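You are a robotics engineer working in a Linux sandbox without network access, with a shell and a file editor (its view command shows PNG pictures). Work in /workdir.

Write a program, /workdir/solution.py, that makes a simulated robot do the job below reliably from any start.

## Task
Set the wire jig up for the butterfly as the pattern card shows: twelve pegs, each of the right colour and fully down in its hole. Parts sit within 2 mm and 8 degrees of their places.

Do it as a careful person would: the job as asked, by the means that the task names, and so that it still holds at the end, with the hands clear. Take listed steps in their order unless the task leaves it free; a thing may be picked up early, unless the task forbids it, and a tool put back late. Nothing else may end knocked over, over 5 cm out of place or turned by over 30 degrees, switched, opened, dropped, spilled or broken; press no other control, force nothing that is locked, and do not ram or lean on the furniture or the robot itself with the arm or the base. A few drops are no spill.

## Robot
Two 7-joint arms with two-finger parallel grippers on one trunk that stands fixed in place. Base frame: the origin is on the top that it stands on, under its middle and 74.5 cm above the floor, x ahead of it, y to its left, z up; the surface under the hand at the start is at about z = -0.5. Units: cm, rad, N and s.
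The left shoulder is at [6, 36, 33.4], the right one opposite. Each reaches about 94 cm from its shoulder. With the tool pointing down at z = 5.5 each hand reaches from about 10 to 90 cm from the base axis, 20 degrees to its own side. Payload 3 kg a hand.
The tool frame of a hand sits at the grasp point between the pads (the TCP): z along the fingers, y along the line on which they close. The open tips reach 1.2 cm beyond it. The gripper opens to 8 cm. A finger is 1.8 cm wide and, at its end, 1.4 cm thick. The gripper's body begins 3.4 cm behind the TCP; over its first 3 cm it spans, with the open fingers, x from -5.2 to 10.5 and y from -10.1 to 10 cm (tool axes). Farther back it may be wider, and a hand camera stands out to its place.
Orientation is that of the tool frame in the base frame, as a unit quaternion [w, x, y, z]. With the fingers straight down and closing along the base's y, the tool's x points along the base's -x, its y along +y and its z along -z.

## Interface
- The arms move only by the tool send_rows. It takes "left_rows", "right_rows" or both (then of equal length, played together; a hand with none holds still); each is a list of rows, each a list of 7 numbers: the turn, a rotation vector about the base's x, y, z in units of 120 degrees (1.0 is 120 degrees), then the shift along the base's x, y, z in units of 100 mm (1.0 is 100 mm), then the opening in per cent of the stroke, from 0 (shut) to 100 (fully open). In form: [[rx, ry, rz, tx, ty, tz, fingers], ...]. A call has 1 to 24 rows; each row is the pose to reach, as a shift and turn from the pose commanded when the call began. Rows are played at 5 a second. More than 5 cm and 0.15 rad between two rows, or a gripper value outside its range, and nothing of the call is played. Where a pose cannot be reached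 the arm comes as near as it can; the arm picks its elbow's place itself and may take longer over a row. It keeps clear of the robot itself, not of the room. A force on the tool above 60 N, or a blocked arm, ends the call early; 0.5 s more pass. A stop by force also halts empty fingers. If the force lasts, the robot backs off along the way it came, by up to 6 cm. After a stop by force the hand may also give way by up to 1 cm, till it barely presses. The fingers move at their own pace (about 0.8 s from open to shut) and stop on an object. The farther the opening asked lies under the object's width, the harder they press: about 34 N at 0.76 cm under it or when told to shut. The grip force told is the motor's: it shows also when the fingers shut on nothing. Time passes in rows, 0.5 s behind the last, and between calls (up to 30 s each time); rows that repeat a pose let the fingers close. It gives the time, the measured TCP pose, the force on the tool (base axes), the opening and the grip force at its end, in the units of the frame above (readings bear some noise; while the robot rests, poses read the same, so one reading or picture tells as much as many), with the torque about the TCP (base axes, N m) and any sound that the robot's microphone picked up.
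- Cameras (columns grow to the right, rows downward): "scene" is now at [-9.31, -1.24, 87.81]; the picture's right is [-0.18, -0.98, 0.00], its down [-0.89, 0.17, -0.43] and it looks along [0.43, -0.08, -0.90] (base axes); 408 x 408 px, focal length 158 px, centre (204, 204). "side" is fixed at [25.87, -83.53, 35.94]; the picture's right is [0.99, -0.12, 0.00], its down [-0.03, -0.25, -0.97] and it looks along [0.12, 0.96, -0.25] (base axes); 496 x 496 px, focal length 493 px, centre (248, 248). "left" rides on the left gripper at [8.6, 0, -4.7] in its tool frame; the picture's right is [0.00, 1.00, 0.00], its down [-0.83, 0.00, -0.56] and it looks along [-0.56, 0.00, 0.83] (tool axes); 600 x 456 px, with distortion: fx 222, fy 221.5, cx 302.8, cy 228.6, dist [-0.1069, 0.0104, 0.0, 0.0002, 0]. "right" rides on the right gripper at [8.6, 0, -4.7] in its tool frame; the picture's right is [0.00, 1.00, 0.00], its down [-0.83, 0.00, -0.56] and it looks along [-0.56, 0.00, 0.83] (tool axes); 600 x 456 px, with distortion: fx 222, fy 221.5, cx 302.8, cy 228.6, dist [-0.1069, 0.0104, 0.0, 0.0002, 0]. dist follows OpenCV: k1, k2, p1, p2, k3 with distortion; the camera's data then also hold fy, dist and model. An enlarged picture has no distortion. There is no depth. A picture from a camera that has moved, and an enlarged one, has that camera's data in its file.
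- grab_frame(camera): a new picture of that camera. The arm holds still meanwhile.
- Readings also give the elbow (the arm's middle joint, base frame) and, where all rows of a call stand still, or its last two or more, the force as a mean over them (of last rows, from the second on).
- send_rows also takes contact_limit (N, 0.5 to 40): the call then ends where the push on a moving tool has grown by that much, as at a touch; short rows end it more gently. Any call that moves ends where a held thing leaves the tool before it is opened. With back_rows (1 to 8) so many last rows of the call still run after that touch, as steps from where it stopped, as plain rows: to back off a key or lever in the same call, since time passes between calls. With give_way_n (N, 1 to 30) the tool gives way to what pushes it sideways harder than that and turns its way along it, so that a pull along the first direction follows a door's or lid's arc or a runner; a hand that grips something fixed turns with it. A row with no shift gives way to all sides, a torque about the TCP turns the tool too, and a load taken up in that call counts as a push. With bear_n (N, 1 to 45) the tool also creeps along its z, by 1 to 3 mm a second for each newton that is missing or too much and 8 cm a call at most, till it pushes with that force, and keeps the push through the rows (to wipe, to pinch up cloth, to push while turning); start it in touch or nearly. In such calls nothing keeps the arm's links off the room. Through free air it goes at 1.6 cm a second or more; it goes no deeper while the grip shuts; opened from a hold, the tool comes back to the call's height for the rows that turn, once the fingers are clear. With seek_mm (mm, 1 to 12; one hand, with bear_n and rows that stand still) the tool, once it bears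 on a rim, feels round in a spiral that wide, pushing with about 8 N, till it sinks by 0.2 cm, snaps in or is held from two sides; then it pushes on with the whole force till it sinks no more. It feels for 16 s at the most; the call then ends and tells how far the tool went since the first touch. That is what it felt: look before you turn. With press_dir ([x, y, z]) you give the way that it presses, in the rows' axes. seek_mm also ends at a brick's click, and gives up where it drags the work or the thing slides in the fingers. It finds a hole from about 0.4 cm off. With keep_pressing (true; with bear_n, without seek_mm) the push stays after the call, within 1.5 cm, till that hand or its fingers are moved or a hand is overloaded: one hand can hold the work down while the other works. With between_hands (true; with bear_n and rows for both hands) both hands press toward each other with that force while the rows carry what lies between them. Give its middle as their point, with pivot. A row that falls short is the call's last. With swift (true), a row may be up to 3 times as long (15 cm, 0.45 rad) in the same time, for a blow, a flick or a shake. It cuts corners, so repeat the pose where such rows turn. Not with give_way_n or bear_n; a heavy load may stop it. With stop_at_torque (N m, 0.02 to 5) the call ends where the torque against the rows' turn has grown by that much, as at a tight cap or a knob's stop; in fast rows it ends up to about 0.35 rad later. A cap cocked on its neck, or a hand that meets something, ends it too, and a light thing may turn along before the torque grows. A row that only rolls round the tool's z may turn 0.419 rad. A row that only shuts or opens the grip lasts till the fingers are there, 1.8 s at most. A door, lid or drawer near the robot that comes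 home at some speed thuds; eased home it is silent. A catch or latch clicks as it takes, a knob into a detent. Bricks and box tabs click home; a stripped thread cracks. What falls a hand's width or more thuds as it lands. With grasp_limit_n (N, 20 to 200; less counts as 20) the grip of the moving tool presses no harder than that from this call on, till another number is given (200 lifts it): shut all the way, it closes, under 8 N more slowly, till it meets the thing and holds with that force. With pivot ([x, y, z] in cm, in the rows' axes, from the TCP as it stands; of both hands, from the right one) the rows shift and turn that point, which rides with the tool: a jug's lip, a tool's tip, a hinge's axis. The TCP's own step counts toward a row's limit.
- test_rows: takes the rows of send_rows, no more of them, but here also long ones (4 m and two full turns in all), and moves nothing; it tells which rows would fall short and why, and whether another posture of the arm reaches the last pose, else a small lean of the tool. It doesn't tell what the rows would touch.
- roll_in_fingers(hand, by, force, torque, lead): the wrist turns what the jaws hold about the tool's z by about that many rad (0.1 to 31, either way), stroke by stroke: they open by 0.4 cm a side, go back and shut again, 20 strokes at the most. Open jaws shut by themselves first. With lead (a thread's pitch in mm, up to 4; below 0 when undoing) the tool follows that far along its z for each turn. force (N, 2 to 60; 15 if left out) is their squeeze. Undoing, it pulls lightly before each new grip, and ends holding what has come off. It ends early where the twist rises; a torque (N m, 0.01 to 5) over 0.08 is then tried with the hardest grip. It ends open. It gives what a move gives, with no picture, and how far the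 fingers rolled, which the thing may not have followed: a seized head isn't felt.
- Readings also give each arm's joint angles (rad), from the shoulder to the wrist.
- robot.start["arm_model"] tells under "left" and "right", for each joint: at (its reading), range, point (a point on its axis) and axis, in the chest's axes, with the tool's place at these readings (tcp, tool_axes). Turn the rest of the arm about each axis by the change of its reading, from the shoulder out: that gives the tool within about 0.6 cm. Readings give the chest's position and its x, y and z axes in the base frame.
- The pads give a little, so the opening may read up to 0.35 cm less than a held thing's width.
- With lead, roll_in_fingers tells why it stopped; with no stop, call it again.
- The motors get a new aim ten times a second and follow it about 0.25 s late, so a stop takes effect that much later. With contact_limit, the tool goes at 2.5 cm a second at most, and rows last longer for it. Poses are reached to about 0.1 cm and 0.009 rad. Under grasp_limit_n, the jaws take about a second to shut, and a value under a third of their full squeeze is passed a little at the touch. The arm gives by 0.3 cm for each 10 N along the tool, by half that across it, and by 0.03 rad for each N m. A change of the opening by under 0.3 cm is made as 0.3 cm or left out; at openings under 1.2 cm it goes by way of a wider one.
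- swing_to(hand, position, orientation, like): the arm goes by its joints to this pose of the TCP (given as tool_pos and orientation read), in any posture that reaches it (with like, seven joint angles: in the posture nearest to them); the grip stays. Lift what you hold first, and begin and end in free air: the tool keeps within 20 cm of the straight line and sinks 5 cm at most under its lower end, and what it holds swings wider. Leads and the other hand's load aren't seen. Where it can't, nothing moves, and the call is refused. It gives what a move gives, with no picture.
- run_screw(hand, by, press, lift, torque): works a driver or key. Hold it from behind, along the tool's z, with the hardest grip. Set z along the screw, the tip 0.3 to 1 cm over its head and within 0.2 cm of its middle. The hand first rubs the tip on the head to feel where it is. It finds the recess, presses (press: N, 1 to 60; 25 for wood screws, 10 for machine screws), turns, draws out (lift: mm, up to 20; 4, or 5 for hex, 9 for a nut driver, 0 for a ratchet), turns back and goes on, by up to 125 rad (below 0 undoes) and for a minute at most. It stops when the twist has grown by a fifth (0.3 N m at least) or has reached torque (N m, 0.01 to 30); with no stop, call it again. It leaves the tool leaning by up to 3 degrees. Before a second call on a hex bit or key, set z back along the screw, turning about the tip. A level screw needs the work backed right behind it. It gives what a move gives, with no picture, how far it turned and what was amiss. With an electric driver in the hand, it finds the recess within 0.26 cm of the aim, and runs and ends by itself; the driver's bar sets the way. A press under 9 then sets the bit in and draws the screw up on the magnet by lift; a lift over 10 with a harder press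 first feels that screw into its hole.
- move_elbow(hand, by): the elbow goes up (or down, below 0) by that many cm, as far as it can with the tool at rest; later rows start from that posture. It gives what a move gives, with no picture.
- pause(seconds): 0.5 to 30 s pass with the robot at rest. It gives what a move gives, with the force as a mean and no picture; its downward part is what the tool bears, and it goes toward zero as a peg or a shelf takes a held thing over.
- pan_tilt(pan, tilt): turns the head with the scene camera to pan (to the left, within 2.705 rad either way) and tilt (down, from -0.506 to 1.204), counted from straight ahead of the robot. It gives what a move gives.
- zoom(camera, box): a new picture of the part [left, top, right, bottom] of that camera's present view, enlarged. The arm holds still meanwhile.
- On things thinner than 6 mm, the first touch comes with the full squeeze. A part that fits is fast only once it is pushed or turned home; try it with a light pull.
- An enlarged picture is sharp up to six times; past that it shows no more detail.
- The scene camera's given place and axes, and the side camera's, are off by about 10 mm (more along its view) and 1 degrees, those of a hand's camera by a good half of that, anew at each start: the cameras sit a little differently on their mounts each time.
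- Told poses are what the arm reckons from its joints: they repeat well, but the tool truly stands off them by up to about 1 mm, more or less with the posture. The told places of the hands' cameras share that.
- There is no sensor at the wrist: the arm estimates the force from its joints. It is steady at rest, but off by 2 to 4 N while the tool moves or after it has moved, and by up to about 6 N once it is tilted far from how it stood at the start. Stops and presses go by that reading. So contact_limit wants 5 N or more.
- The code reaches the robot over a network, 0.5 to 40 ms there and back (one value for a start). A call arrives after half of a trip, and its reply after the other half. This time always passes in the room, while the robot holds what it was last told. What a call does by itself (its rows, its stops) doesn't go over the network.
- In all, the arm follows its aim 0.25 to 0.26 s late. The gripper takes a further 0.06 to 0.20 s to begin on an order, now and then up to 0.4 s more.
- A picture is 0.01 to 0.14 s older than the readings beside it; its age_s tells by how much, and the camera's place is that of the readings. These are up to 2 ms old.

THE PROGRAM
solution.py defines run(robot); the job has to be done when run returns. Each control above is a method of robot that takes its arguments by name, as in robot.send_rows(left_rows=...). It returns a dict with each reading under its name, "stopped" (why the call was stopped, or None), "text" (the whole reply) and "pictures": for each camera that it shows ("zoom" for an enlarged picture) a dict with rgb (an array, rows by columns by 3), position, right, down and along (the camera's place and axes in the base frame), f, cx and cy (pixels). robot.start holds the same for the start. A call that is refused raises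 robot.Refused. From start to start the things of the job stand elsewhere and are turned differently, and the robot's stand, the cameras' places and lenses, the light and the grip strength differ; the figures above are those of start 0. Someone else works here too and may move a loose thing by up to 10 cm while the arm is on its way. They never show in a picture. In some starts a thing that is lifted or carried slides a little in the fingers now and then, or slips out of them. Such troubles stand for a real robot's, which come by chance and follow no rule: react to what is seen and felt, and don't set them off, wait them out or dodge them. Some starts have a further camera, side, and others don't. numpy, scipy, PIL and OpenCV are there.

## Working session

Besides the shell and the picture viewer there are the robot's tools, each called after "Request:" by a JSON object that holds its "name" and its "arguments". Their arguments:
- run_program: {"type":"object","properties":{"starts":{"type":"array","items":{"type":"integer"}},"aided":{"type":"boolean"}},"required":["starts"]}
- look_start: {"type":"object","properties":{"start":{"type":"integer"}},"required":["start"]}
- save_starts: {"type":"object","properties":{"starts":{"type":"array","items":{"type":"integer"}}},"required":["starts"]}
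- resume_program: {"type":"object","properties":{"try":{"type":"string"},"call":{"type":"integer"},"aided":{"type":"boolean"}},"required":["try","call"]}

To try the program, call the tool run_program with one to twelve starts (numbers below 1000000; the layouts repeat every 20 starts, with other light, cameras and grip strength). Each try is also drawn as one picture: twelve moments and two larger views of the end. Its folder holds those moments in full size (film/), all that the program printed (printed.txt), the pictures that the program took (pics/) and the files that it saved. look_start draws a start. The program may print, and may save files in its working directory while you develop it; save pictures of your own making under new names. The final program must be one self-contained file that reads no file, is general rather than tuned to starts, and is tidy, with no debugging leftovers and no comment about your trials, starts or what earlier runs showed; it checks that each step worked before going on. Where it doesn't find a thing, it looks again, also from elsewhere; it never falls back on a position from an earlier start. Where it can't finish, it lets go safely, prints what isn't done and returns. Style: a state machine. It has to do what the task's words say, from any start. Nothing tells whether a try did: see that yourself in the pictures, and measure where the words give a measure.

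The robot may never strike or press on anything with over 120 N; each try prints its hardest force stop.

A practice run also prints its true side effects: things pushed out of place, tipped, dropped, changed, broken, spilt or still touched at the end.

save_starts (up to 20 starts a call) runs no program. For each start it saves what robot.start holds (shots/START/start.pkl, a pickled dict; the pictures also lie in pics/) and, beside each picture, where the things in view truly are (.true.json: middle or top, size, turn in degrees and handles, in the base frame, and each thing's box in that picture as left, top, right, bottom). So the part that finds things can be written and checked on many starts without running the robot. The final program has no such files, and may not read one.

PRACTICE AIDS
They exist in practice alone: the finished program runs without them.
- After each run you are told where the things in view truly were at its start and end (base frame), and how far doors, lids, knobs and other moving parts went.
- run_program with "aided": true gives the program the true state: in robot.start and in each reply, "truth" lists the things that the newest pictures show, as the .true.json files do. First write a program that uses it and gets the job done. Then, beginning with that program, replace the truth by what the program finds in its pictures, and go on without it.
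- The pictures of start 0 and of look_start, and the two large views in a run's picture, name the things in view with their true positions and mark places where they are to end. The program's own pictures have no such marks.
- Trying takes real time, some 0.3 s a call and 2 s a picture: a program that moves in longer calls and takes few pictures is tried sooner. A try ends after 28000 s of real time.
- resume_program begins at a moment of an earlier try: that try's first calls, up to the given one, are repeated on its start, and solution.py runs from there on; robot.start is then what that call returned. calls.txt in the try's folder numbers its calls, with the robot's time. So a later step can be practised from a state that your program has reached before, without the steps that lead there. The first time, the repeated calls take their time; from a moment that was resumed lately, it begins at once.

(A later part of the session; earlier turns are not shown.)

```bash
cd /workdir && ls -la . src dev runs && cat src/a_head.py
```

```text
.:
total 48
drwxr-xr-x  9 agent agent 4096 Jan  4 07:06 .
drwxr-xr-x 22 root  root  4096 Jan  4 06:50 ..
drwxr-xr-x  2 agent agent 4096 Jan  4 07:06 dev
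drwxr-xr-x  2 agent agent 4096 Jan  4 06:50 pics
drwxr-xr-x  6 agent agent 4096 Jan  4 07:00 runs
drwxr-xr-x 42 agent agent 4096 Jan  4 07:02 shots
-rw-r--r--  1 agent agent 3953 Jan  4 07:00 solution.py
drwxr-xr-x  2 agent agent 4096 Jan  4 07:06 src
drwxr-xr-x  3 agent agent 4096 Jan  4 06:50 start0
-rw-r--r--  1 agent agent  919 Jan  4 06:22 tools_crop.py
-rw-r--r--  1 agent agent  758 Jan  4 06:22 tools_list.py
drwxr-xr-x  2 agent agent 4096 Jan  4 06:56 v

dev:
total 48
drwxr-xr-x 2 agent agent 4096 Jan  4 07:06 .
drwxr-xr-x 9 agent agent 4096 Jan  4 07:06 ..
-rw-r--r-- 1 agent agent 2479 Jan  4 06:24 base.py
-rw-r--r-- 1 agent agent 1474 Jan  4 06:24 e1.py
-rw-r--r-- 1 agent agent 1790 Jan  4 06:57 e2.py
-rw-r--r-- 1 agent agent 1474 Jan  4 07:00 e3.py
-rw-r--r-- 1 agent agent  658 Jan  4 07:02 loose.py
-rw-r--r-- 1 agent agent  734 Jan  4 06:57 sheet.py
-rw-r--r-- 1 agent agent 3428 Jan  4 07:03 t_cal.py
-rw-r--r-- 1 agent agent 1580 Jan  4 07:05 t_col.py
-rw-r--r-- 1 agent agent 1355 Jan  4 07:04 t_geo.py
-rw-r--r-- 1 agent agent 1254 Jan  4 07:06 t_v.py

runs:
total 24
drwxr-xr-x 6 agent agent 4096 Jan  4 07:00 .
drwxr-xr-x 9 agent agent 4096 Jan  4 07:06 ..
drwxr-xr-x 2 agent agent 4096 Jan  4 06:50 003_start3
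drwxr-xr-x 4 agent agent 4096 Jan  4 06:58 004_start0
drwxr-xr-x 4 agent agent 4096 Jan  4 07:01 005_start8
drwxr-xr-x 4 agent agent 4096 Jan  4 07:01 005_start9

src:
total 32
drwxr-xr-x 2 agent agent  4096 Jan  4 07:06 .
drwxr-xr-x 9 agent agent  4096 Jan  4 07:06 ..
-rw-r--r-- 1 agent agent  5826 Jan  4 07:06 a_head.py
-rw-r--r-- 1 agent agent 12725 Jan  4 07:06 b_vision.py
"""Sets the wire jig up with coloured pegs as the pattern card shows.

The hand cameras are calibrated on the jig's own holes, the pattern is read from the card, and
the pegs are then set one by one. A peg that lies on its side or stands on its head is passed
to the other hand, which takes it along its axis. The steps are the states of the class Job.
Lengths are in cm, angles in rad, places in the base frame.
"""
import itertools
from collections import Counter, namedtuple
from functools import cached_property

import cv2
import numpy as np
from scipy import ndimage
from scipy.optimize import least_squares
from scipy.spatial import cKDTree
from scipy.spatial.transform import Rotation

# The make of the parts.
COLUMNS, ROWS = "ABCDEFGHI", "1234567"
PEG_COUNT = 12
PITCH = 2.0
COUNTERSINK = 0.1
JIG_SIZE = (21.0, 17.0, 1.8)
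BLOCK_SIZE = (8.4, 13.2, 1.6)
BOARD_SIZE = (56.0, 22.0, 0.8)
CARD_PITCH = 3.0
CARD_SPAN = (-16.5, 25.5)
CARD_HEIGHT = 26.6
RADIUS = {"blue": 1.25, "red": 1.0, "green": 0.8, "yellow": 0.6}
HEAD, BEVEL, STEM, STEM_RADIUS = 2.2, 0.1, 1.1, 0.23

# Lowest and highest hue (degrees) and least saturation, with the jig's top as white.
TINTS = {"blue": (215, 275, 0.45), "red": (-30, 10, 0.42), "green": (85, 170, 0.3),
         "yellow": (37, 70, 0.55), "wood": (12, 37, 0.28)}

NODES = np.array([(i, j) for j in range(-3, 4) for i in range(-4, 5)])
WIDE_NODES = np.stack(np.meshgrid(range(-10, 11), range(-10, 11)), -1)
UP = np.array([0.0, 0.0, 1.0])


class Setback(Exception):
    """A step did not work out."""


# ---------------------------------------------------------------------------- geometry

def length(v):
    return np.linalg.norm(v, axis=-1)


def unit(v):
    return v / np.linalg.norm(v, axis=-1, keepdims=True)


def turn(rotation_vector):
    return Rotation.from_rotvec(rotation_vector).as_matrix()


def wrap(angle):
    return (angle + np.pi) % (2 * np.pi) - np.pi


def heading(v):
    return np.arctan2(v[1], v[0])


def across(v):
    """Two unit vectors at right angles to v and to each other."""
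    a = unit(np.cross(v, np.eye(3)[np.argmin(np.abs(v))]))
    return a, np.cross(unit(v), a)


def on_grid(nodes):
    return (np.abs(nodes) <= (4, 3)).all(-1)


def hole_name(node):
    return COLUMNS[node[0] + 4] + ROWS[node[1] + 3]


class Slab:
    """A level box, given by the middle of its top."""

    def __init__(self, top, yaw, size):
        self.top, self.yaw, self.size = np.array(top, float), yaw, size
        self.axes = turn(yaw * UP)

    def local(self, points):
        return (points - self.top) @ self.axes

    def outside(self, points):
        """How far the points lie outside the outline, seen from above."""
        over = np.abs(self.local(points)[..., :2]) - np.array(self.size[:2]) / 2
        return length(np.maximum(over, 0)) + np.minimum(over.max(-1), 0)

    def distance(self, points):
        return np.maximum(self.outside(points), points[..., 2] - self.top[2])


class Jig(Slab):
    """The jig: its x runs from column A to I, its y from row 1 to 7."""

    def __init__(self, top, yaw):
        super().__init__(top, yaw, JIG_SIZE)
        self.board_z = self.top[2] - JIG_SIZE[2]
        self.table_z = self.board_z - BOARD_SIZE[2]

    def hole(self, nodes, depth=0.0):
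        return self.top + PITCH * np.asarray(nodes) @ self.axes[:, :2].T - depth * UP


class Post:
    """An upright cylinder, given by the middle of its top."""

    def __init__(self, top, radius):
        self.top, self.radius = np.array(top, float), radius

    def distance(self, points):
        off = points - self.top
        return np.maximum(length(off[..., :2]) - self.radius, off[..., 2])


class Card:
    """The leaning card with its stand: x to the right, y up its face, z out of it."""

    def __init__(self, middle, axes, table_z, pattern):
        self.middle, self.axes, self.pattern = middle, axes, pattern
        self.top_z = table_z + CARD_HEIGHT

    def distance(self, points):
        x, _, z = np.moveaxis((points - self.middle) @ self.axes, -1, 0)
        return np.max([z, CARD_SPAN[0] - x, x - CARD_SPAN[1], points[..., 2] - self.top_z], 0)


class Peg:
    """A peg: the middle of its head, and its axis, which points toward the stem."""

    def __init__(self, colour, middle, axis=-UP):
        self.colour, self.radius = colour, RADIUS[colour]
        self.middle, self.axis = np.array(middle, float), unit(np.array(axis, float))
        self.crown = self.middle - self.axis * HEAD / 2
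        self.shoulder = self.middle + self.axis * HEAD / 2
        self.tip = self.shoulder + self.axis * STEM
        self.tilt = np.arccos(np.clip(-self.axis[2], -1, 1))

    def moved(self, place, axes):
        return Peg(self.colour, place + axes @ self.middle, axes @ self.axis)

    def relative_to(self, place, axes):
        return Peg(self.colour, (self.middle - place) @ axes, self.axis @ axes)

    def reversed(self):
        return Peg(self.colour, self.middle, -self.axis)

    def extent(self, directions):
        """How far the head reaches from its middle in each direction."""
        along = directions @ self.axis
        side = np.sqrt(np.maximum(1 - along ** 2, 0))
        return np.max([HEAD / 2 * along + self.radius * side,
                       (BEVEL - HEAD / 2) * along + self.radius * side,
                       -HEAD / 2 * along + (self.radius - BEVEL) * side], 0)

    def lowest(self):
        return min(self.middle[2] - self.extent(-UP), self.tip[2])

    def distance(self, points):
        off = points - self.middle
        along = off @ self.axis
        side = length(off - along[..., None] * self.axis)
        head = np.maximum(side - self.radius, np.abs(along) - HEAD / 2)
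        stem = np.maximum(side - STEM_RADIUS, np.abs(along - STEM) - HEAD / 2)
        return np.minimum(head, stem)
```

```bash
cd /workdir && cat src/b_vision.py && cat dev/base.py && cat dev/t_v.py && cat dev/sheet.py
```

```text
# ---------------------------------------------------------------------------- pictures

class View:
    """A picture and its camera. The mount (turn, shift) corrects the camera's told place."""

    def __init__(self, picture, mount, white):
        self.picture, self.white = picture, white
        self.size = np.array(picture["rgb"].shape[1::-1])
        self.lens = np.array([[picture["f"], 0, picture["cx"] - 0.5],
                              [0, picture.get("fy", picture["f"]), picture["cy"] - 0.5],
                              [0, 0, 1]])
        self.distortion = np.array(picture.get("dist", np.zeros(5)), float)
        told = np.column_stack([picture["right"], picture["down"], picture["along"]])
        self.told_axes = Rotation.from_matrix(told).as_matrix()
        self.remount(mount)

    def remount(self, mount):
        self.axes = self.told_axes @ turn(mount[:3])
        self.place = self.picture["position"] + self.told_axes @ mount[3:]

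    def project(self, points):
        local = (np.reshape(points, (-1, 3)) - self.place) @ self.axes
        x, y = (local[:, :2] / np.maximum(local[:, 2:], 0.1)).T
        k1, k2, p1, p2, k3 = self.distortion
        rr = x * x + y * y
        gain = 1 + rr * (k1 + rr * (k2 + rr * k3))
        bent = np.column_stack([x * gain + 2 * p1 * x * y + p2 * (rr + 2 * x * x),
                                y * gain + 2 * p2 * x * y + p1 * (rr + 2 * y * y)])
        pixels = bent * np.diag(self.lens)[:2] + self.lens[:2, 2]
        return np.clip(pixels, -1e4, 1e4).reshape(np.shape(points)[:-1] + (2,))

    def straighten(self, pixels):
        """Pixels as points (x, y, 1) in the camera's axes."""
        if not len(pixels):
            return np.zeros((0, 3))
        flat = cv2.undistortPointsIter(np.array(pixels, float).reshape(-1, 1, 2), self.lens,
                                       self.distortion, None, None, (3, 30, 1e-9))
        return np.column_stack([flat.reshape(-1, 2), np.ones(len(flat))])

    def rays(self, pixels):
        return unit(self.straighten(pixels) @ self.axes.T)

    def on_level(self, pixels, z):
        rays = self.rays(pixels)
        return self.place + rays * (z - self.place[2]) / np.minimum(rays[:, 2:], -0.01)

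    def shows(self, points, border=4):
        pixels = self.project(points)
        return ((pixels > border) & (pixels < self.size - 1 - border)).all(-1)

    def sample(self, image, points):
        """The image's values at a two-dimensional array of points."""
        return cv2.remap(image, self.project(points).astype(np.float32), None, cv2.INTER_LINEAR)

    @cached_property
    def smooth(self):
        return cv2.GaussianBlur(self.picture["rgb"].astype(np.float32), (0, 0), 0.7)

    @cached_property
    def darkness(self):
        """How much darker each pixel is than what surrounds it, from 0 to 1."""
        grey = self.smooth.mean(2)
        return 1 - grey / (cv2.medianBlur(grey.astype(np.uint8), 31) + np.float32(1))

    @cached_property
    def spots(self):
        """The middles of the small dark marks."""
        weight = np.clip(self.darkness - 0.3, 0, 0.35)
        labels, count = ndimage.label(weight > 0)
        area = np.bincount(labels.ravel())
        small = [k for k in range(1, count + 1) if area[k] < 350]
        return np.reshape(ndimage.center_of_mass(weight, labels, small), (-1, 2))[:, ::-1]

    @cached_property
    def masks(self):
        """For each tint, the pixels that have it."""
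        balanced = (self.smooth / self.white).astype(np.float32)
        hue, saturation, value = cv2.split(cv2.cvtColor(balanced, cv2.COLOR_RGB2HSV))
        masks = {}
        for name, (low, high, least) in TINTS.items():
            mask = ((hue - low) % 360 < high - low) & (saturation > least)
            mask &= saturation * value > (25 if name == "blue" else 14)
            masks[name] = cv2.morphologyEx(mask.astype(np.uint8), cv2.MORPH_OPEN, np.ones((3, 3)))
        return masks


# ---------------------------------------------------------------------------- jig and card

def warp(points, homography):
    return cv2.perspectiveTransform(np.array(points, float).reshape(-1, 1, 2), homography)[:, 0]


def grow_lattice(points, seed, neighbours):
    """The lattice round the seed, as its nodes and the indices of their points, or None."""
    first, *others = neighbours - seed
    normal = unit(np.array([-first[1], first[0]]))
    second = next((step for step in others if abs(unit(step) @ normal) > 0.75), None)
    if second is None:
        return None
    second = second * np.sign(second @ normal)
    homography = np.vstack([np.column_stack([first, second, seed]), [0, 0, 1]])
    for reach, slack, least in ((1, 0.2, 7), (2, 0.15, 12), (4, 0.12, 20), (9, 0.1, 25),
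                                (10, 0.09, 30), (10, 0.08, 30)):
        cells = warp(points, np.linalg.pinv(homography))
        nodes = np.round(cells)
        fits = (np.abs(nodes).max(1) <= reach) & (length(cells - nodes) < slack)
        if len(np.unique(nodes[fits], axis=0)) < least:
            return None
        homography, _ = cv2.findHomography(nodes[fits], points[fits],
                                           cv2.LMEDS if reach > 1 else 0)
        if homography is None:
            return None
    return nodes[fits].astype(int), np.flatnonzero(fits)


def find_lattices(points):
    """The lattices among the points, the fullest first."""
    if len(points) < 30:
        return []
    tree, uses, lattices = cKDTree(points), Counter(), []
    for k, seed in enumerate(points):
        lattice = uses[k] < 4 and grow_lattice(points, seed, points[tree.query(seed, 7)[1][1:]])
        if lattice:
            uses.update(lattice[1])
            lattices.append(lattice)
    return sorted(lattices, key=lambda lattice: -len(lattice[0]))


def frame_grid(nodes, least):
    """The turn and the middle of the one nine by seven frame that holds most nodes, or None."""
    frames = list(itertools.product((np.eye(2, dtype=int), np.array([[0, -1], [1, 0]])),
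                                    itertools.product(range(-6, 7), repeat=2)))
    counts = np.array([on_grid(nodes @ quarter - middle).sum() for quarter, middle in frames])
    runner_up, best = np.argsort(counts)[-2:]
    return frames[best] if counts[best] >= max(least, counts[runner_up] + 2) else None


def fit_jig(view, nodes, pixels, guess):
    """The jig whose holes at these nodes are seen at these pixels."""
    def misfit(x):
        holes = Jig(x[:3], x[3]).hole(nodes, COUNTERSINK)
        return (view.project(holes) - pixels).ravel()

    x = least_squares(misfit, [*guess.top, guess.yaw], loss="soft_l1", f_scale=0.3).x
    return Jig(x[:3], x[3]), np.median(np.abs(misfit(x)))


def lettering_match(view, jig):
    """How well the jig's margins show the letters and digits that they should."""
    labels = [(letter, PITCH * (i - 4), side * 7.45)
              for i, letter in enumerate(COLUMNS) for side in (-1, 1)]
    labels += [(digit, side * 9.45, PITCH * (j - 3))
               for j, digit in enumerate(ROWS) for side in (-1, 1)]
    steps = np.arange(-17, 18) * 0.05
    patch = np.stack(np.meshgrid(steps, -steps), -1)
    scores = []
    for text, x, y in labels:
        points = jig.hole((patch + (x, y)) / PITCH)
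        (width, height), _ = cv2.getTextSize(text, cv2.FONT_HERSHEY_SIMPLEX, 0.8, 2)
        glyph = cv2.putText(np.zeros((27, 27), np.uint8), text,
                            (14 - width // 2, 12 + height // 2),
                            cv2.FONT_HERSHEY_SIMPLEX, 0.8, 255, 2)
        glyph = cv2.GaussianBlur(glyph.astype(np.float32), (0, 0), 1.5)
        seen = view.sample(view.darkness, points)
        scores.append(cv2.matchTemplate(seen, glyph, cv2.TM_CCOEFF_NORMED).max())
    return np.mean(scores)


Sighting = namedtuple("Sighting", "jig view nodes pixels")


def find_jig(view, level):
    """Finds the whole jig, which lies near this height, and reads which way round it is."""
    pixels = view.spots[view.rays(view.spots)[:, 2] < -0.45]
    points = view.on_level(pixels, level)
    for nodes, indices in find_lattices(points[:, :2]):
        frame = frame_grid(nodes, 32)
        if frame is None:
            continue
        nodes = nodes @ frame[0] - frame[1]
        nodes, indices = nodes[on_grid(nodes)], indices[on_grid(nodes)]
        design = np.column_stack([nodes, np.ones(len(nodes))])
        step, _, middle = np.linalg.lstsq(design, points[indices], rcond=None)[0]
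        jig, misfit = fit_jig(view, nodes, pixels[indices], Jig(middle, heading(step)))
        if misfit > 0.6 or abs(jig.top[2] - level) > 5:
            continue
        other = Jig(jig.top, wrap(jig.yaw + np.pi))
        lead = lettering_match(view, jig) - lettering_match(view, other)
        if lead > 0.06:
            return Sighting(jig, view, nodes, pixels[indices])
        if lead < -0.06:
            return Sighting(other, view, -nodes, pixels[indices])
    return None


def follow_jig(view, jig, hidden):
    """The jig measured anew from the holes in sight, or None if it is not where it was."""
    holes = jig.hole(WIDE_NODES, COUNTERSINK)
    if not len(view.spots):
        return None
    gaps, indices = cKDTree(view.on_level(view.spots, holes[0, 0, 2])).query(holes)
    in_sight = view.shows(holes, 8) & ~hidden(holes) & (unit(view.place - holes)[..., 2] > 0.5)
    found = in_sight & (gaps < 0.25)
    evidence = ndimage.convolve(2 * found - in_sight.astype(int), np.ones((7, 9), int))
    found &= on_grid(WIDE_NODES)
    if found.sum() < 12 or evidence[10, 10] < max(evidence[3:-3, 4:-4].max() - 1, 4):
        return None
    jig, misfit = fit_jig(view, WIDE_NODES[found], view.spots[indices[found]], jig)
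    return jig if misfit < 0.6 else None


def fit_mount(sightings):
    """The camera's mount that makes all these sightings show one jig; the jig; the misfit."""
    def misfit(x):
        jig, gaps = Jig(x[6:9], x[9]), []
        for _, view, nodes, pixels in sightings:
            view.remount(x[:6])
            gaps.append((view.project(jig.hole(nodes, COUNTERSINK)) - pixels).ravel())
        return gaps

    first = sightings[0].jig
    x = least_squares(lambda x: np.concatenate(misfit(x)), [0] * 6 + [*first.top, first.yaw],
                      loss="soft_l1", f_scale=0.3, x_scale="jac").x
    return x[:6], Jig(x[6:9], x[9]), max(np.median(np.abs(gaps)) for gaps in misfit(x))


def jig_white(sighting):
    """The colour of the jig's bare top in this picture, scaled to a mean of one."""
    between = sighting.jig.hole(NODES[None] * 0.75 + 0.37)
    colour = np.median(sighting.view.sample(sighting.view.smooth, between)[0], 0)
    return colour / colour.mean()


def read_marks(view, middle, axes):
    """What is printed at the nodes of a lattice on the card: a colour, or None for a dot."""
    nodes = WIDE_NODES.reshape(-1, 2)
    patch = np.array(list(itertools.product(np.linspace(-0.3, 0.3, 13), repeat=2)))
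    points = middle + CARD_PITCH * (nodes[:, None] + patch) @ axes[:, :2].T
    darkness = view.sample(view.darkness, points)
    core = darkness[:, length(patch) < 0.08].max(1)
    rim = darkness[:, length(patch) > 0.22].max(1)
    marks = {tuple(node): None for node in nodes[(core > 0.3) & (rim < 0.6 * core)].tolist()}
    for colour in RADIUS:
        share = view.sample(view.masks[colour], points)[:, length(patch) < 0.16].mean(1)
        marks.update({tuple(node): colour for node in nodes[share > 0.6].tolist()})
    return marks


def find_card(view, table_z):
    """Finds the card's whole grid and reads the pattern from it."""
    points = view.straighten(view.spots)[:, :2]
    for nodes, indices in find_lattices(points):
        sheet = np.column_stack([nodes * (CARD_PITCH, -CARD_PITCH), np.zeros(len(nodes))])
        _, rotation, shift = cv2.solvePnP(sheet, points[indices], np.eye(3), None)
        axes, middle = view.axes @ turn(rotation.ravel()), view.place + view.axes @ shift.ravel()
        marks = read_marks(view, middle, axes) if axes[2, 2] < 0.9 else {}
        frame = frame_grid(np.reshape(list(marks), (-1, 2)), len(NODES) - 3)
        if frame is None:
            continue
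        quarter, offset = frame
        upward = 1 if (axes[:, :2] @ quarter)[2, 1] > 0 else -1
        quarter, offset = upward * quarter, upward * np.array(offset)
        axes[:, :2] = axes[:, :2] @ quarter
        pattern = {tuple((node @ quarter - offset).tolist()): colour
                   for node, colour in marks.items() if colour}
        pattern = {node: colour for node, colour in pattern.items() if on_grid(node)}
        if len(pattern) == PEG_COUNT:
            return Card(middle + CARD_PITCH * axes[:, :2] @ offset, axes, table_z, pattern)
    return None


import numpy as np, pickle, time
from scipy.spatial.transform import Rotation as Rot
DOWN = np.diag([-1.0, 1.0, -1.0])
def rz(a): return Rot.from_rotvec([0,0,a]).as_matrix()
def ry(a): return Rot.from_rotvec([0,a,0]).as_matrix()
def rx(a): return Rot.from_rotvec([a,0,0]).as_matrix()
def q2m(q): return Rot.from_quat([q[1],q[2],q[3],q[0]]).as_matrix()
def m2q(R):
    q=Rot.from_matrix(R).as_quat(); return [float(q[3]),float(q[0]),float(q[1]),float(q[2])]
class Bot:
    def __init__(s, robot):
        s.r=robot; s.last=robot.start; s.log=[]
        s.cmd={h:s.pose(h) for h in('left','right')}
        s.open={h:100.0 for h in('left','right')}
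    def pose(s,h): return np.array(s.last[h+'_tool_pos'],float), q2m(s.last[h+'_orientation'])
    def keep(s,rep,tag):
        if 'left_tool_pos' in rep: s.last=rep
        s.log.append((tag,rep,{h:(s.cmd[h][0].copy(),s.cmd[h][1].copy()) for h in s.cmd})); return rep
    def rows(s,h,p,R,o,n):
        p0,R0=s.cmd[h]; rv=Rot.from_matrix(R@R0.T).as_rotvec()
        return [[*map(float,rv*(i/n)/np.radians(120)),*map(float,(p-p0)*(i/n)/10),float(o)] for i in range(1,n+1)]
    def move(s,h,p=None,R=None,o=None,step=4.0,hold=0,tag='move',**kw):
        p0,R0=s.cmd[h]
        p=p0 if p is None else np.array(p,float); R=R0 if R is None else R
        if o is not None: s.open[h]=o
        n=int(max(1,np.ceil(np.linalg.norm(p-p0)/step),np.ceil(Rot.from_matrix(R@R0.T).magnitude()/0.14)))
        if n+hold>24:
            s.move(h,(p+p0)/2,Rot.from_rotvec(Rot.from_matrix(R@R0.T).as_rotvec()/2).as_matrix()@R0,None,step,**kw)
            return s.move(h,p,R,None,step,hold,tag,**kw)
        rows=s.rows(h,p,R,s.open[h],n); rows+= [rows[-1]]*hold
        t=time.time()
        rep=s.r.send_rows(**{h+'_rows':rows},**kw)
        s.cmd[h]=(p,R); s.keep(rep,tag)
        pm,Rm=s.pose(h)
        print(tag,h,'t',rep['time'],'cmd',p.round(2),'err',(pm-p).round(2),np.round(Rot.from_matrix(Rm@R.T).as_rotvec(),3),'F',rep[h+'_ft_force'],'w',rep[h+'_width'],rep[h+'_grip_force'],'stop',rep['stopped'],list(rep.get('pictures',{})),'%.1fs'%(time.time()-t))
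        if rep['stopped']: s.cmd[h]=(pm,Rm); print(rep['text'])
        return rep
    def grab(s,c,tag='grab'): return s.keep(s.r.grab_frame(camera=c),tag)
    def zoom(s,c,box,tag='zoom'): return s.keep(s.r.zoom(camera=c,box=[int(b) for b in box]),tag)
    def save(s): pickle.dump(s.log,open('log.pkl','wb'))
def truth(rep,name): return [t for t in rep['truth'] if t['name']==name]
import pickle,sys,time
exec(open('src/a_head.py').read()+open('src/b_vision.py').read())
np.set_printoptions(suppress=True,precision=3,linewidth=200)
for run in sys.argv[1:]:
  L=pickle.load(open(run+'/log.pkl','rb'))
  for h in('left','right'):
    S=[]
    for tag,rep,cmd in L:
        if tag in('cal '+h,'over '+h):
            t=time.time();v=View(rep['pictures'][h],np.zeros(6),np.ones(3)); s=find_jig(v,2.0)
            if s is None: print(tag,'none');continue
            if len(S)<3: print(tag,s.jig.top,np.degrees(s.jig.yaw).round(1),len(s.nodes),lettering_match(v,s.jig),lettering_match(v,Jig(s.jig.top,s.jig.yaw+np.pi)),jig_white(s),len(v.spots),round(time.time()-t,2))
            S.append(s)
    for sel in([1,3,6,7],[1,3,6,8],[1,3,6,9],range(len(S))):
        m,jig,e=fit_mount([S[i] for i in sel]); print(np.degrees(m[:3]),m[3:],jig.top,e)
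    w=jig_white(S[1])
    for tag,rep,cmd in L:
        if tag in('card '+h,'over '+h):
            v=View(rep['pictures'][h],m,w); c=find_card(v,jig.table_z)
            if c: print(tag,v.place,c.middle,c.axes[:,2],np.degrees(heading(c.axes[:,0])),{hole_name(k):x[0] for k,x in c.pattern.items()})
            else: print(tag,'no card')
    print([t for t in rep['truth'] if 'card' in t['name']])
import pickle,sys
from PIL import Image, ImageDraw
L=pickle.load(open(sys.argv[1]+'/log.pkl','rb'))
ims=[]
for e in L:
    for c,p in e[1].get('pictures',{}).items():
        m=Image.fromarray(p['rgb']); ImageDraw.Draw(m).text((3,3),f'{len(ims)} {e[0]}',fill=(255,255,0)); ims.append(m)
print(len(ims))
sel=eval(sys.argv[2]); nc=int(sys.argv[3]); sc=float(sys.argv[4]) if len(sys.argv)>4 else 1
ims=[ims[i] for i in sel if i<len(ims)]
w,h=int(600*sc),int(496*sc) if max(m.height for m in ims)>460 else int(456*sc)
W=Image.new('RGB',(w*nc,h*((len(ims)+nc-1)//nc)))
for i,m in enumerate(ims): W.paste(m.resize((int(m.width*sc),int(m.height*sc)),Image.LANCZOS),((i%nc)*w,(i//nc)*h))
W.save(sys.argv[5] if len(sys.argv)>5 else 'v/a.png')
```

```bash
cd /workdir && cat dev/e3.py dev/e2.py dev/loose.py; ls shots/8 shots/8/pics runs/005_start8; python3 -c "
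import json
for t in json.load(open('shots/8/pics/000_scene.true.json')) : print(t)
" | head -40; python3 dev/sheet.py runs/005_start8 "range(100)" 7 0.45
```

```text
def run(robot):
    b=Bot(robot)
    T=robot.start['truth']
    jig=np.array([t for t in T if t['name']=='wire jig'][0]['centre'])
    for h,y in(('left',38),('right',-38)):
        p,R=b.cmd[h]
        r=b.move(h,[p[0],p[1],36],DOWN)
        b.move(h,[36,y,34],DOWN)
    for h,sg in(('left',1),('right',-1)):
        b.move(h,[30,0,32],DOWN); b.grab(h,'over '+h)
        b.move(h,[jig[0],jig[1],32],ry(-0.45)@DOWN); b.grab(h,'card '+h)
        for dx,dy,z,yaw,tx,ty in [(0,0,20,0,0,0),(0,0,14,0,0,0),(0,0,14,1.0,0,0),(0,0,14,0.5,0,0),(0,0,14,-0.5,0,0),(0,0,14,-1.0,0,0),(0,0,14,0,0.35,0),(0,0,14,0,-0.35,0),(2,0,14,0,0,0.35),(0,0,14,0,0,-0.2),
                                  (0,6,10,0,0,0),(0,-6,10,0,0,0),(3,0,10,0,0,0),(3.05,0,10,0,0,0),(3.1,0,10,0,0,0),(3.1,0.05,10,0,0,0),(3.1,0.05,10,0,0,0),(3.1,0.05,7,0,0,0),(3.1,0.05,5,0,0,0)]:
            b.move(h,[jig[0]+dx,jig[1]+dy,z],rx(tx)@ry(ty)@rz(yaw)@DOWN,hold=1); b.grab(h,'cal '+h)
        b.move(h,o=30)
        b.move(h,[jig[0]+3.1,jig[1]+0.05,1.5],step=0.25,contact_limit=6,tag='touch')
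        b.move(h,[jig[0],jig[1],16],o=100)
        b.move(h,[jig[0],jig[1]+sg*19,16]); b.grab(h,'survey '+h); b.zoom(h,[130,30,470,290],'surveyz '+h)
        b.move(h,[36,38*sg,34],DOWN)
    for x,z in((30,20),(34,24),(38,30),(45,38)):
        for up in(1,-1):
            RL=rx(-np.pi/2)@rz(-up*np.pi/2)@DOWN
            print(x,z,up,robot.test_rows(left_rows=b.rows('left',np.array([x,1,z]),RL,40,12))['text'])
    b.save()
def run(robot):
    b=Bot(robot)
    T=robot.start['truth']
    jig=np.array([t for t in T if t['name']=='wire jig'][0]['centre'])
    for h,y in(('left',25),('right',-25)):
        p,R=b.cmd[h]
        r=b.move(h,[p[0],p[1],36],DOWN)
        b.move(h,[35,y,30],DOWN)
    for name in('red','yellow'):
        peg=[t for t in T if t['name']==name+' jig peg' and t['centre'][1]>0][0]
        c=np.array(peg['centre']); top=peg['foot_top_z'][1]; d=peg['size'][0]
        o=(d+1.2)/8*100
        for dx in (0,0.15,0.4):
            b.move('left',[c[0]+dx,c[1],top+4],o=o,hold=2)
            b.move('left',[c[0]+dx,c[1],top-0.6],step=1.5,hold=1)
            b.zoom('left',[235,265,371,368])
            b.move('left',o=0,tag='close')
            b.zoom('left',[235,265,371,368])
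            b.move('left',[c[0]+dx,c[1],top-0.1],step=0.25,tag='pull')
            b.move('left',[c[0]+dx,c[1],top+1.5],step=1)
            b.zoom('left',[235,265,371,368])
            b.move('left',[c[0]+dx,c[1],top-0.9],step=0.3,contact_limit=8,tag='insert')
            b.move('left',o=o)
            b.move('left',[c[0]+dx,c[1],top+4])
    # handover poses
    P=np.array([30,0,18.])
    RL=rx(-np.pi/4)@rz(-np.pi/2)@DOWN
    RR=rx(np.pi/4)@rz(np.pi/2)@DOWN
    print(RL.round(2),RR.round(2))
    b.move('left',[30,15,20],o=20)
    b.move('left',P,RL)
    b.move('right',P-RR[:,2]*12,RR,o=40)
    for dist in(6,4,3,2.25,1.5):
        r=robot.test_rows(right_rows=b.rows('right',P-RR[:,2]*dist,RR,40,3)); print(dist,r)
    for dist in(6,4,3,2.3):
        b.move('right',P-RR[:,2]*dist,RR,step=1,contact_limit=8)
        b.grab('right')
    b.zoom('right',[200,200,400,370]); b.grab('left'); b.zoom('left',[200,230,400,400]); b.grab('side');b.zoom('scene',[150,150,250,250])
    print(b.last['text'])
    b.save()
import json,glob,pickle
for k in range(20):
  for s in (k,k+20):
    seen={}
    for f in glob.glob(f'shots/{s}/pics/*.true.json'):
        for x in json.load(open(f))['things']: seen[(x['name'],tuple(x['centre']))]=x
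    t=list(seen.values())
    j=[x for x in t if x['name']=='wire jig'][0]
    P=[x for x in t if 'jig peg' in x['name']]
    zm=sorted(x['centre'][2] for x in P)[6]
    print(s,len(P),j['centre'],j['yaw'],' '.join(f"{x['name'][0]}{x['centre']}{'T%d y%d'%(x['tilt'],x['yaw']) if x['tilt'] else ''}" for x in P if abs(x['centre'][2]-zm)>.25), set(x['name'] for x in t if 'peg' not in x['name'])-{'wire jig','pattern card','wire jig board'})
runs/005_start8:
calls.txt
film
film.png
log.pkl
pics
printed.txt
solution.py

shots/8:
pics
start.pkl

shots/8/pics:
000_left.json
000_left.png
000_left.true.json
000_right.json
000_right.png
000_right.true.json
000_scene.json
000_scene.png
000_scene.true.json
000_side.json
000_side.png
000_side.true.json
time_s
things
46
```

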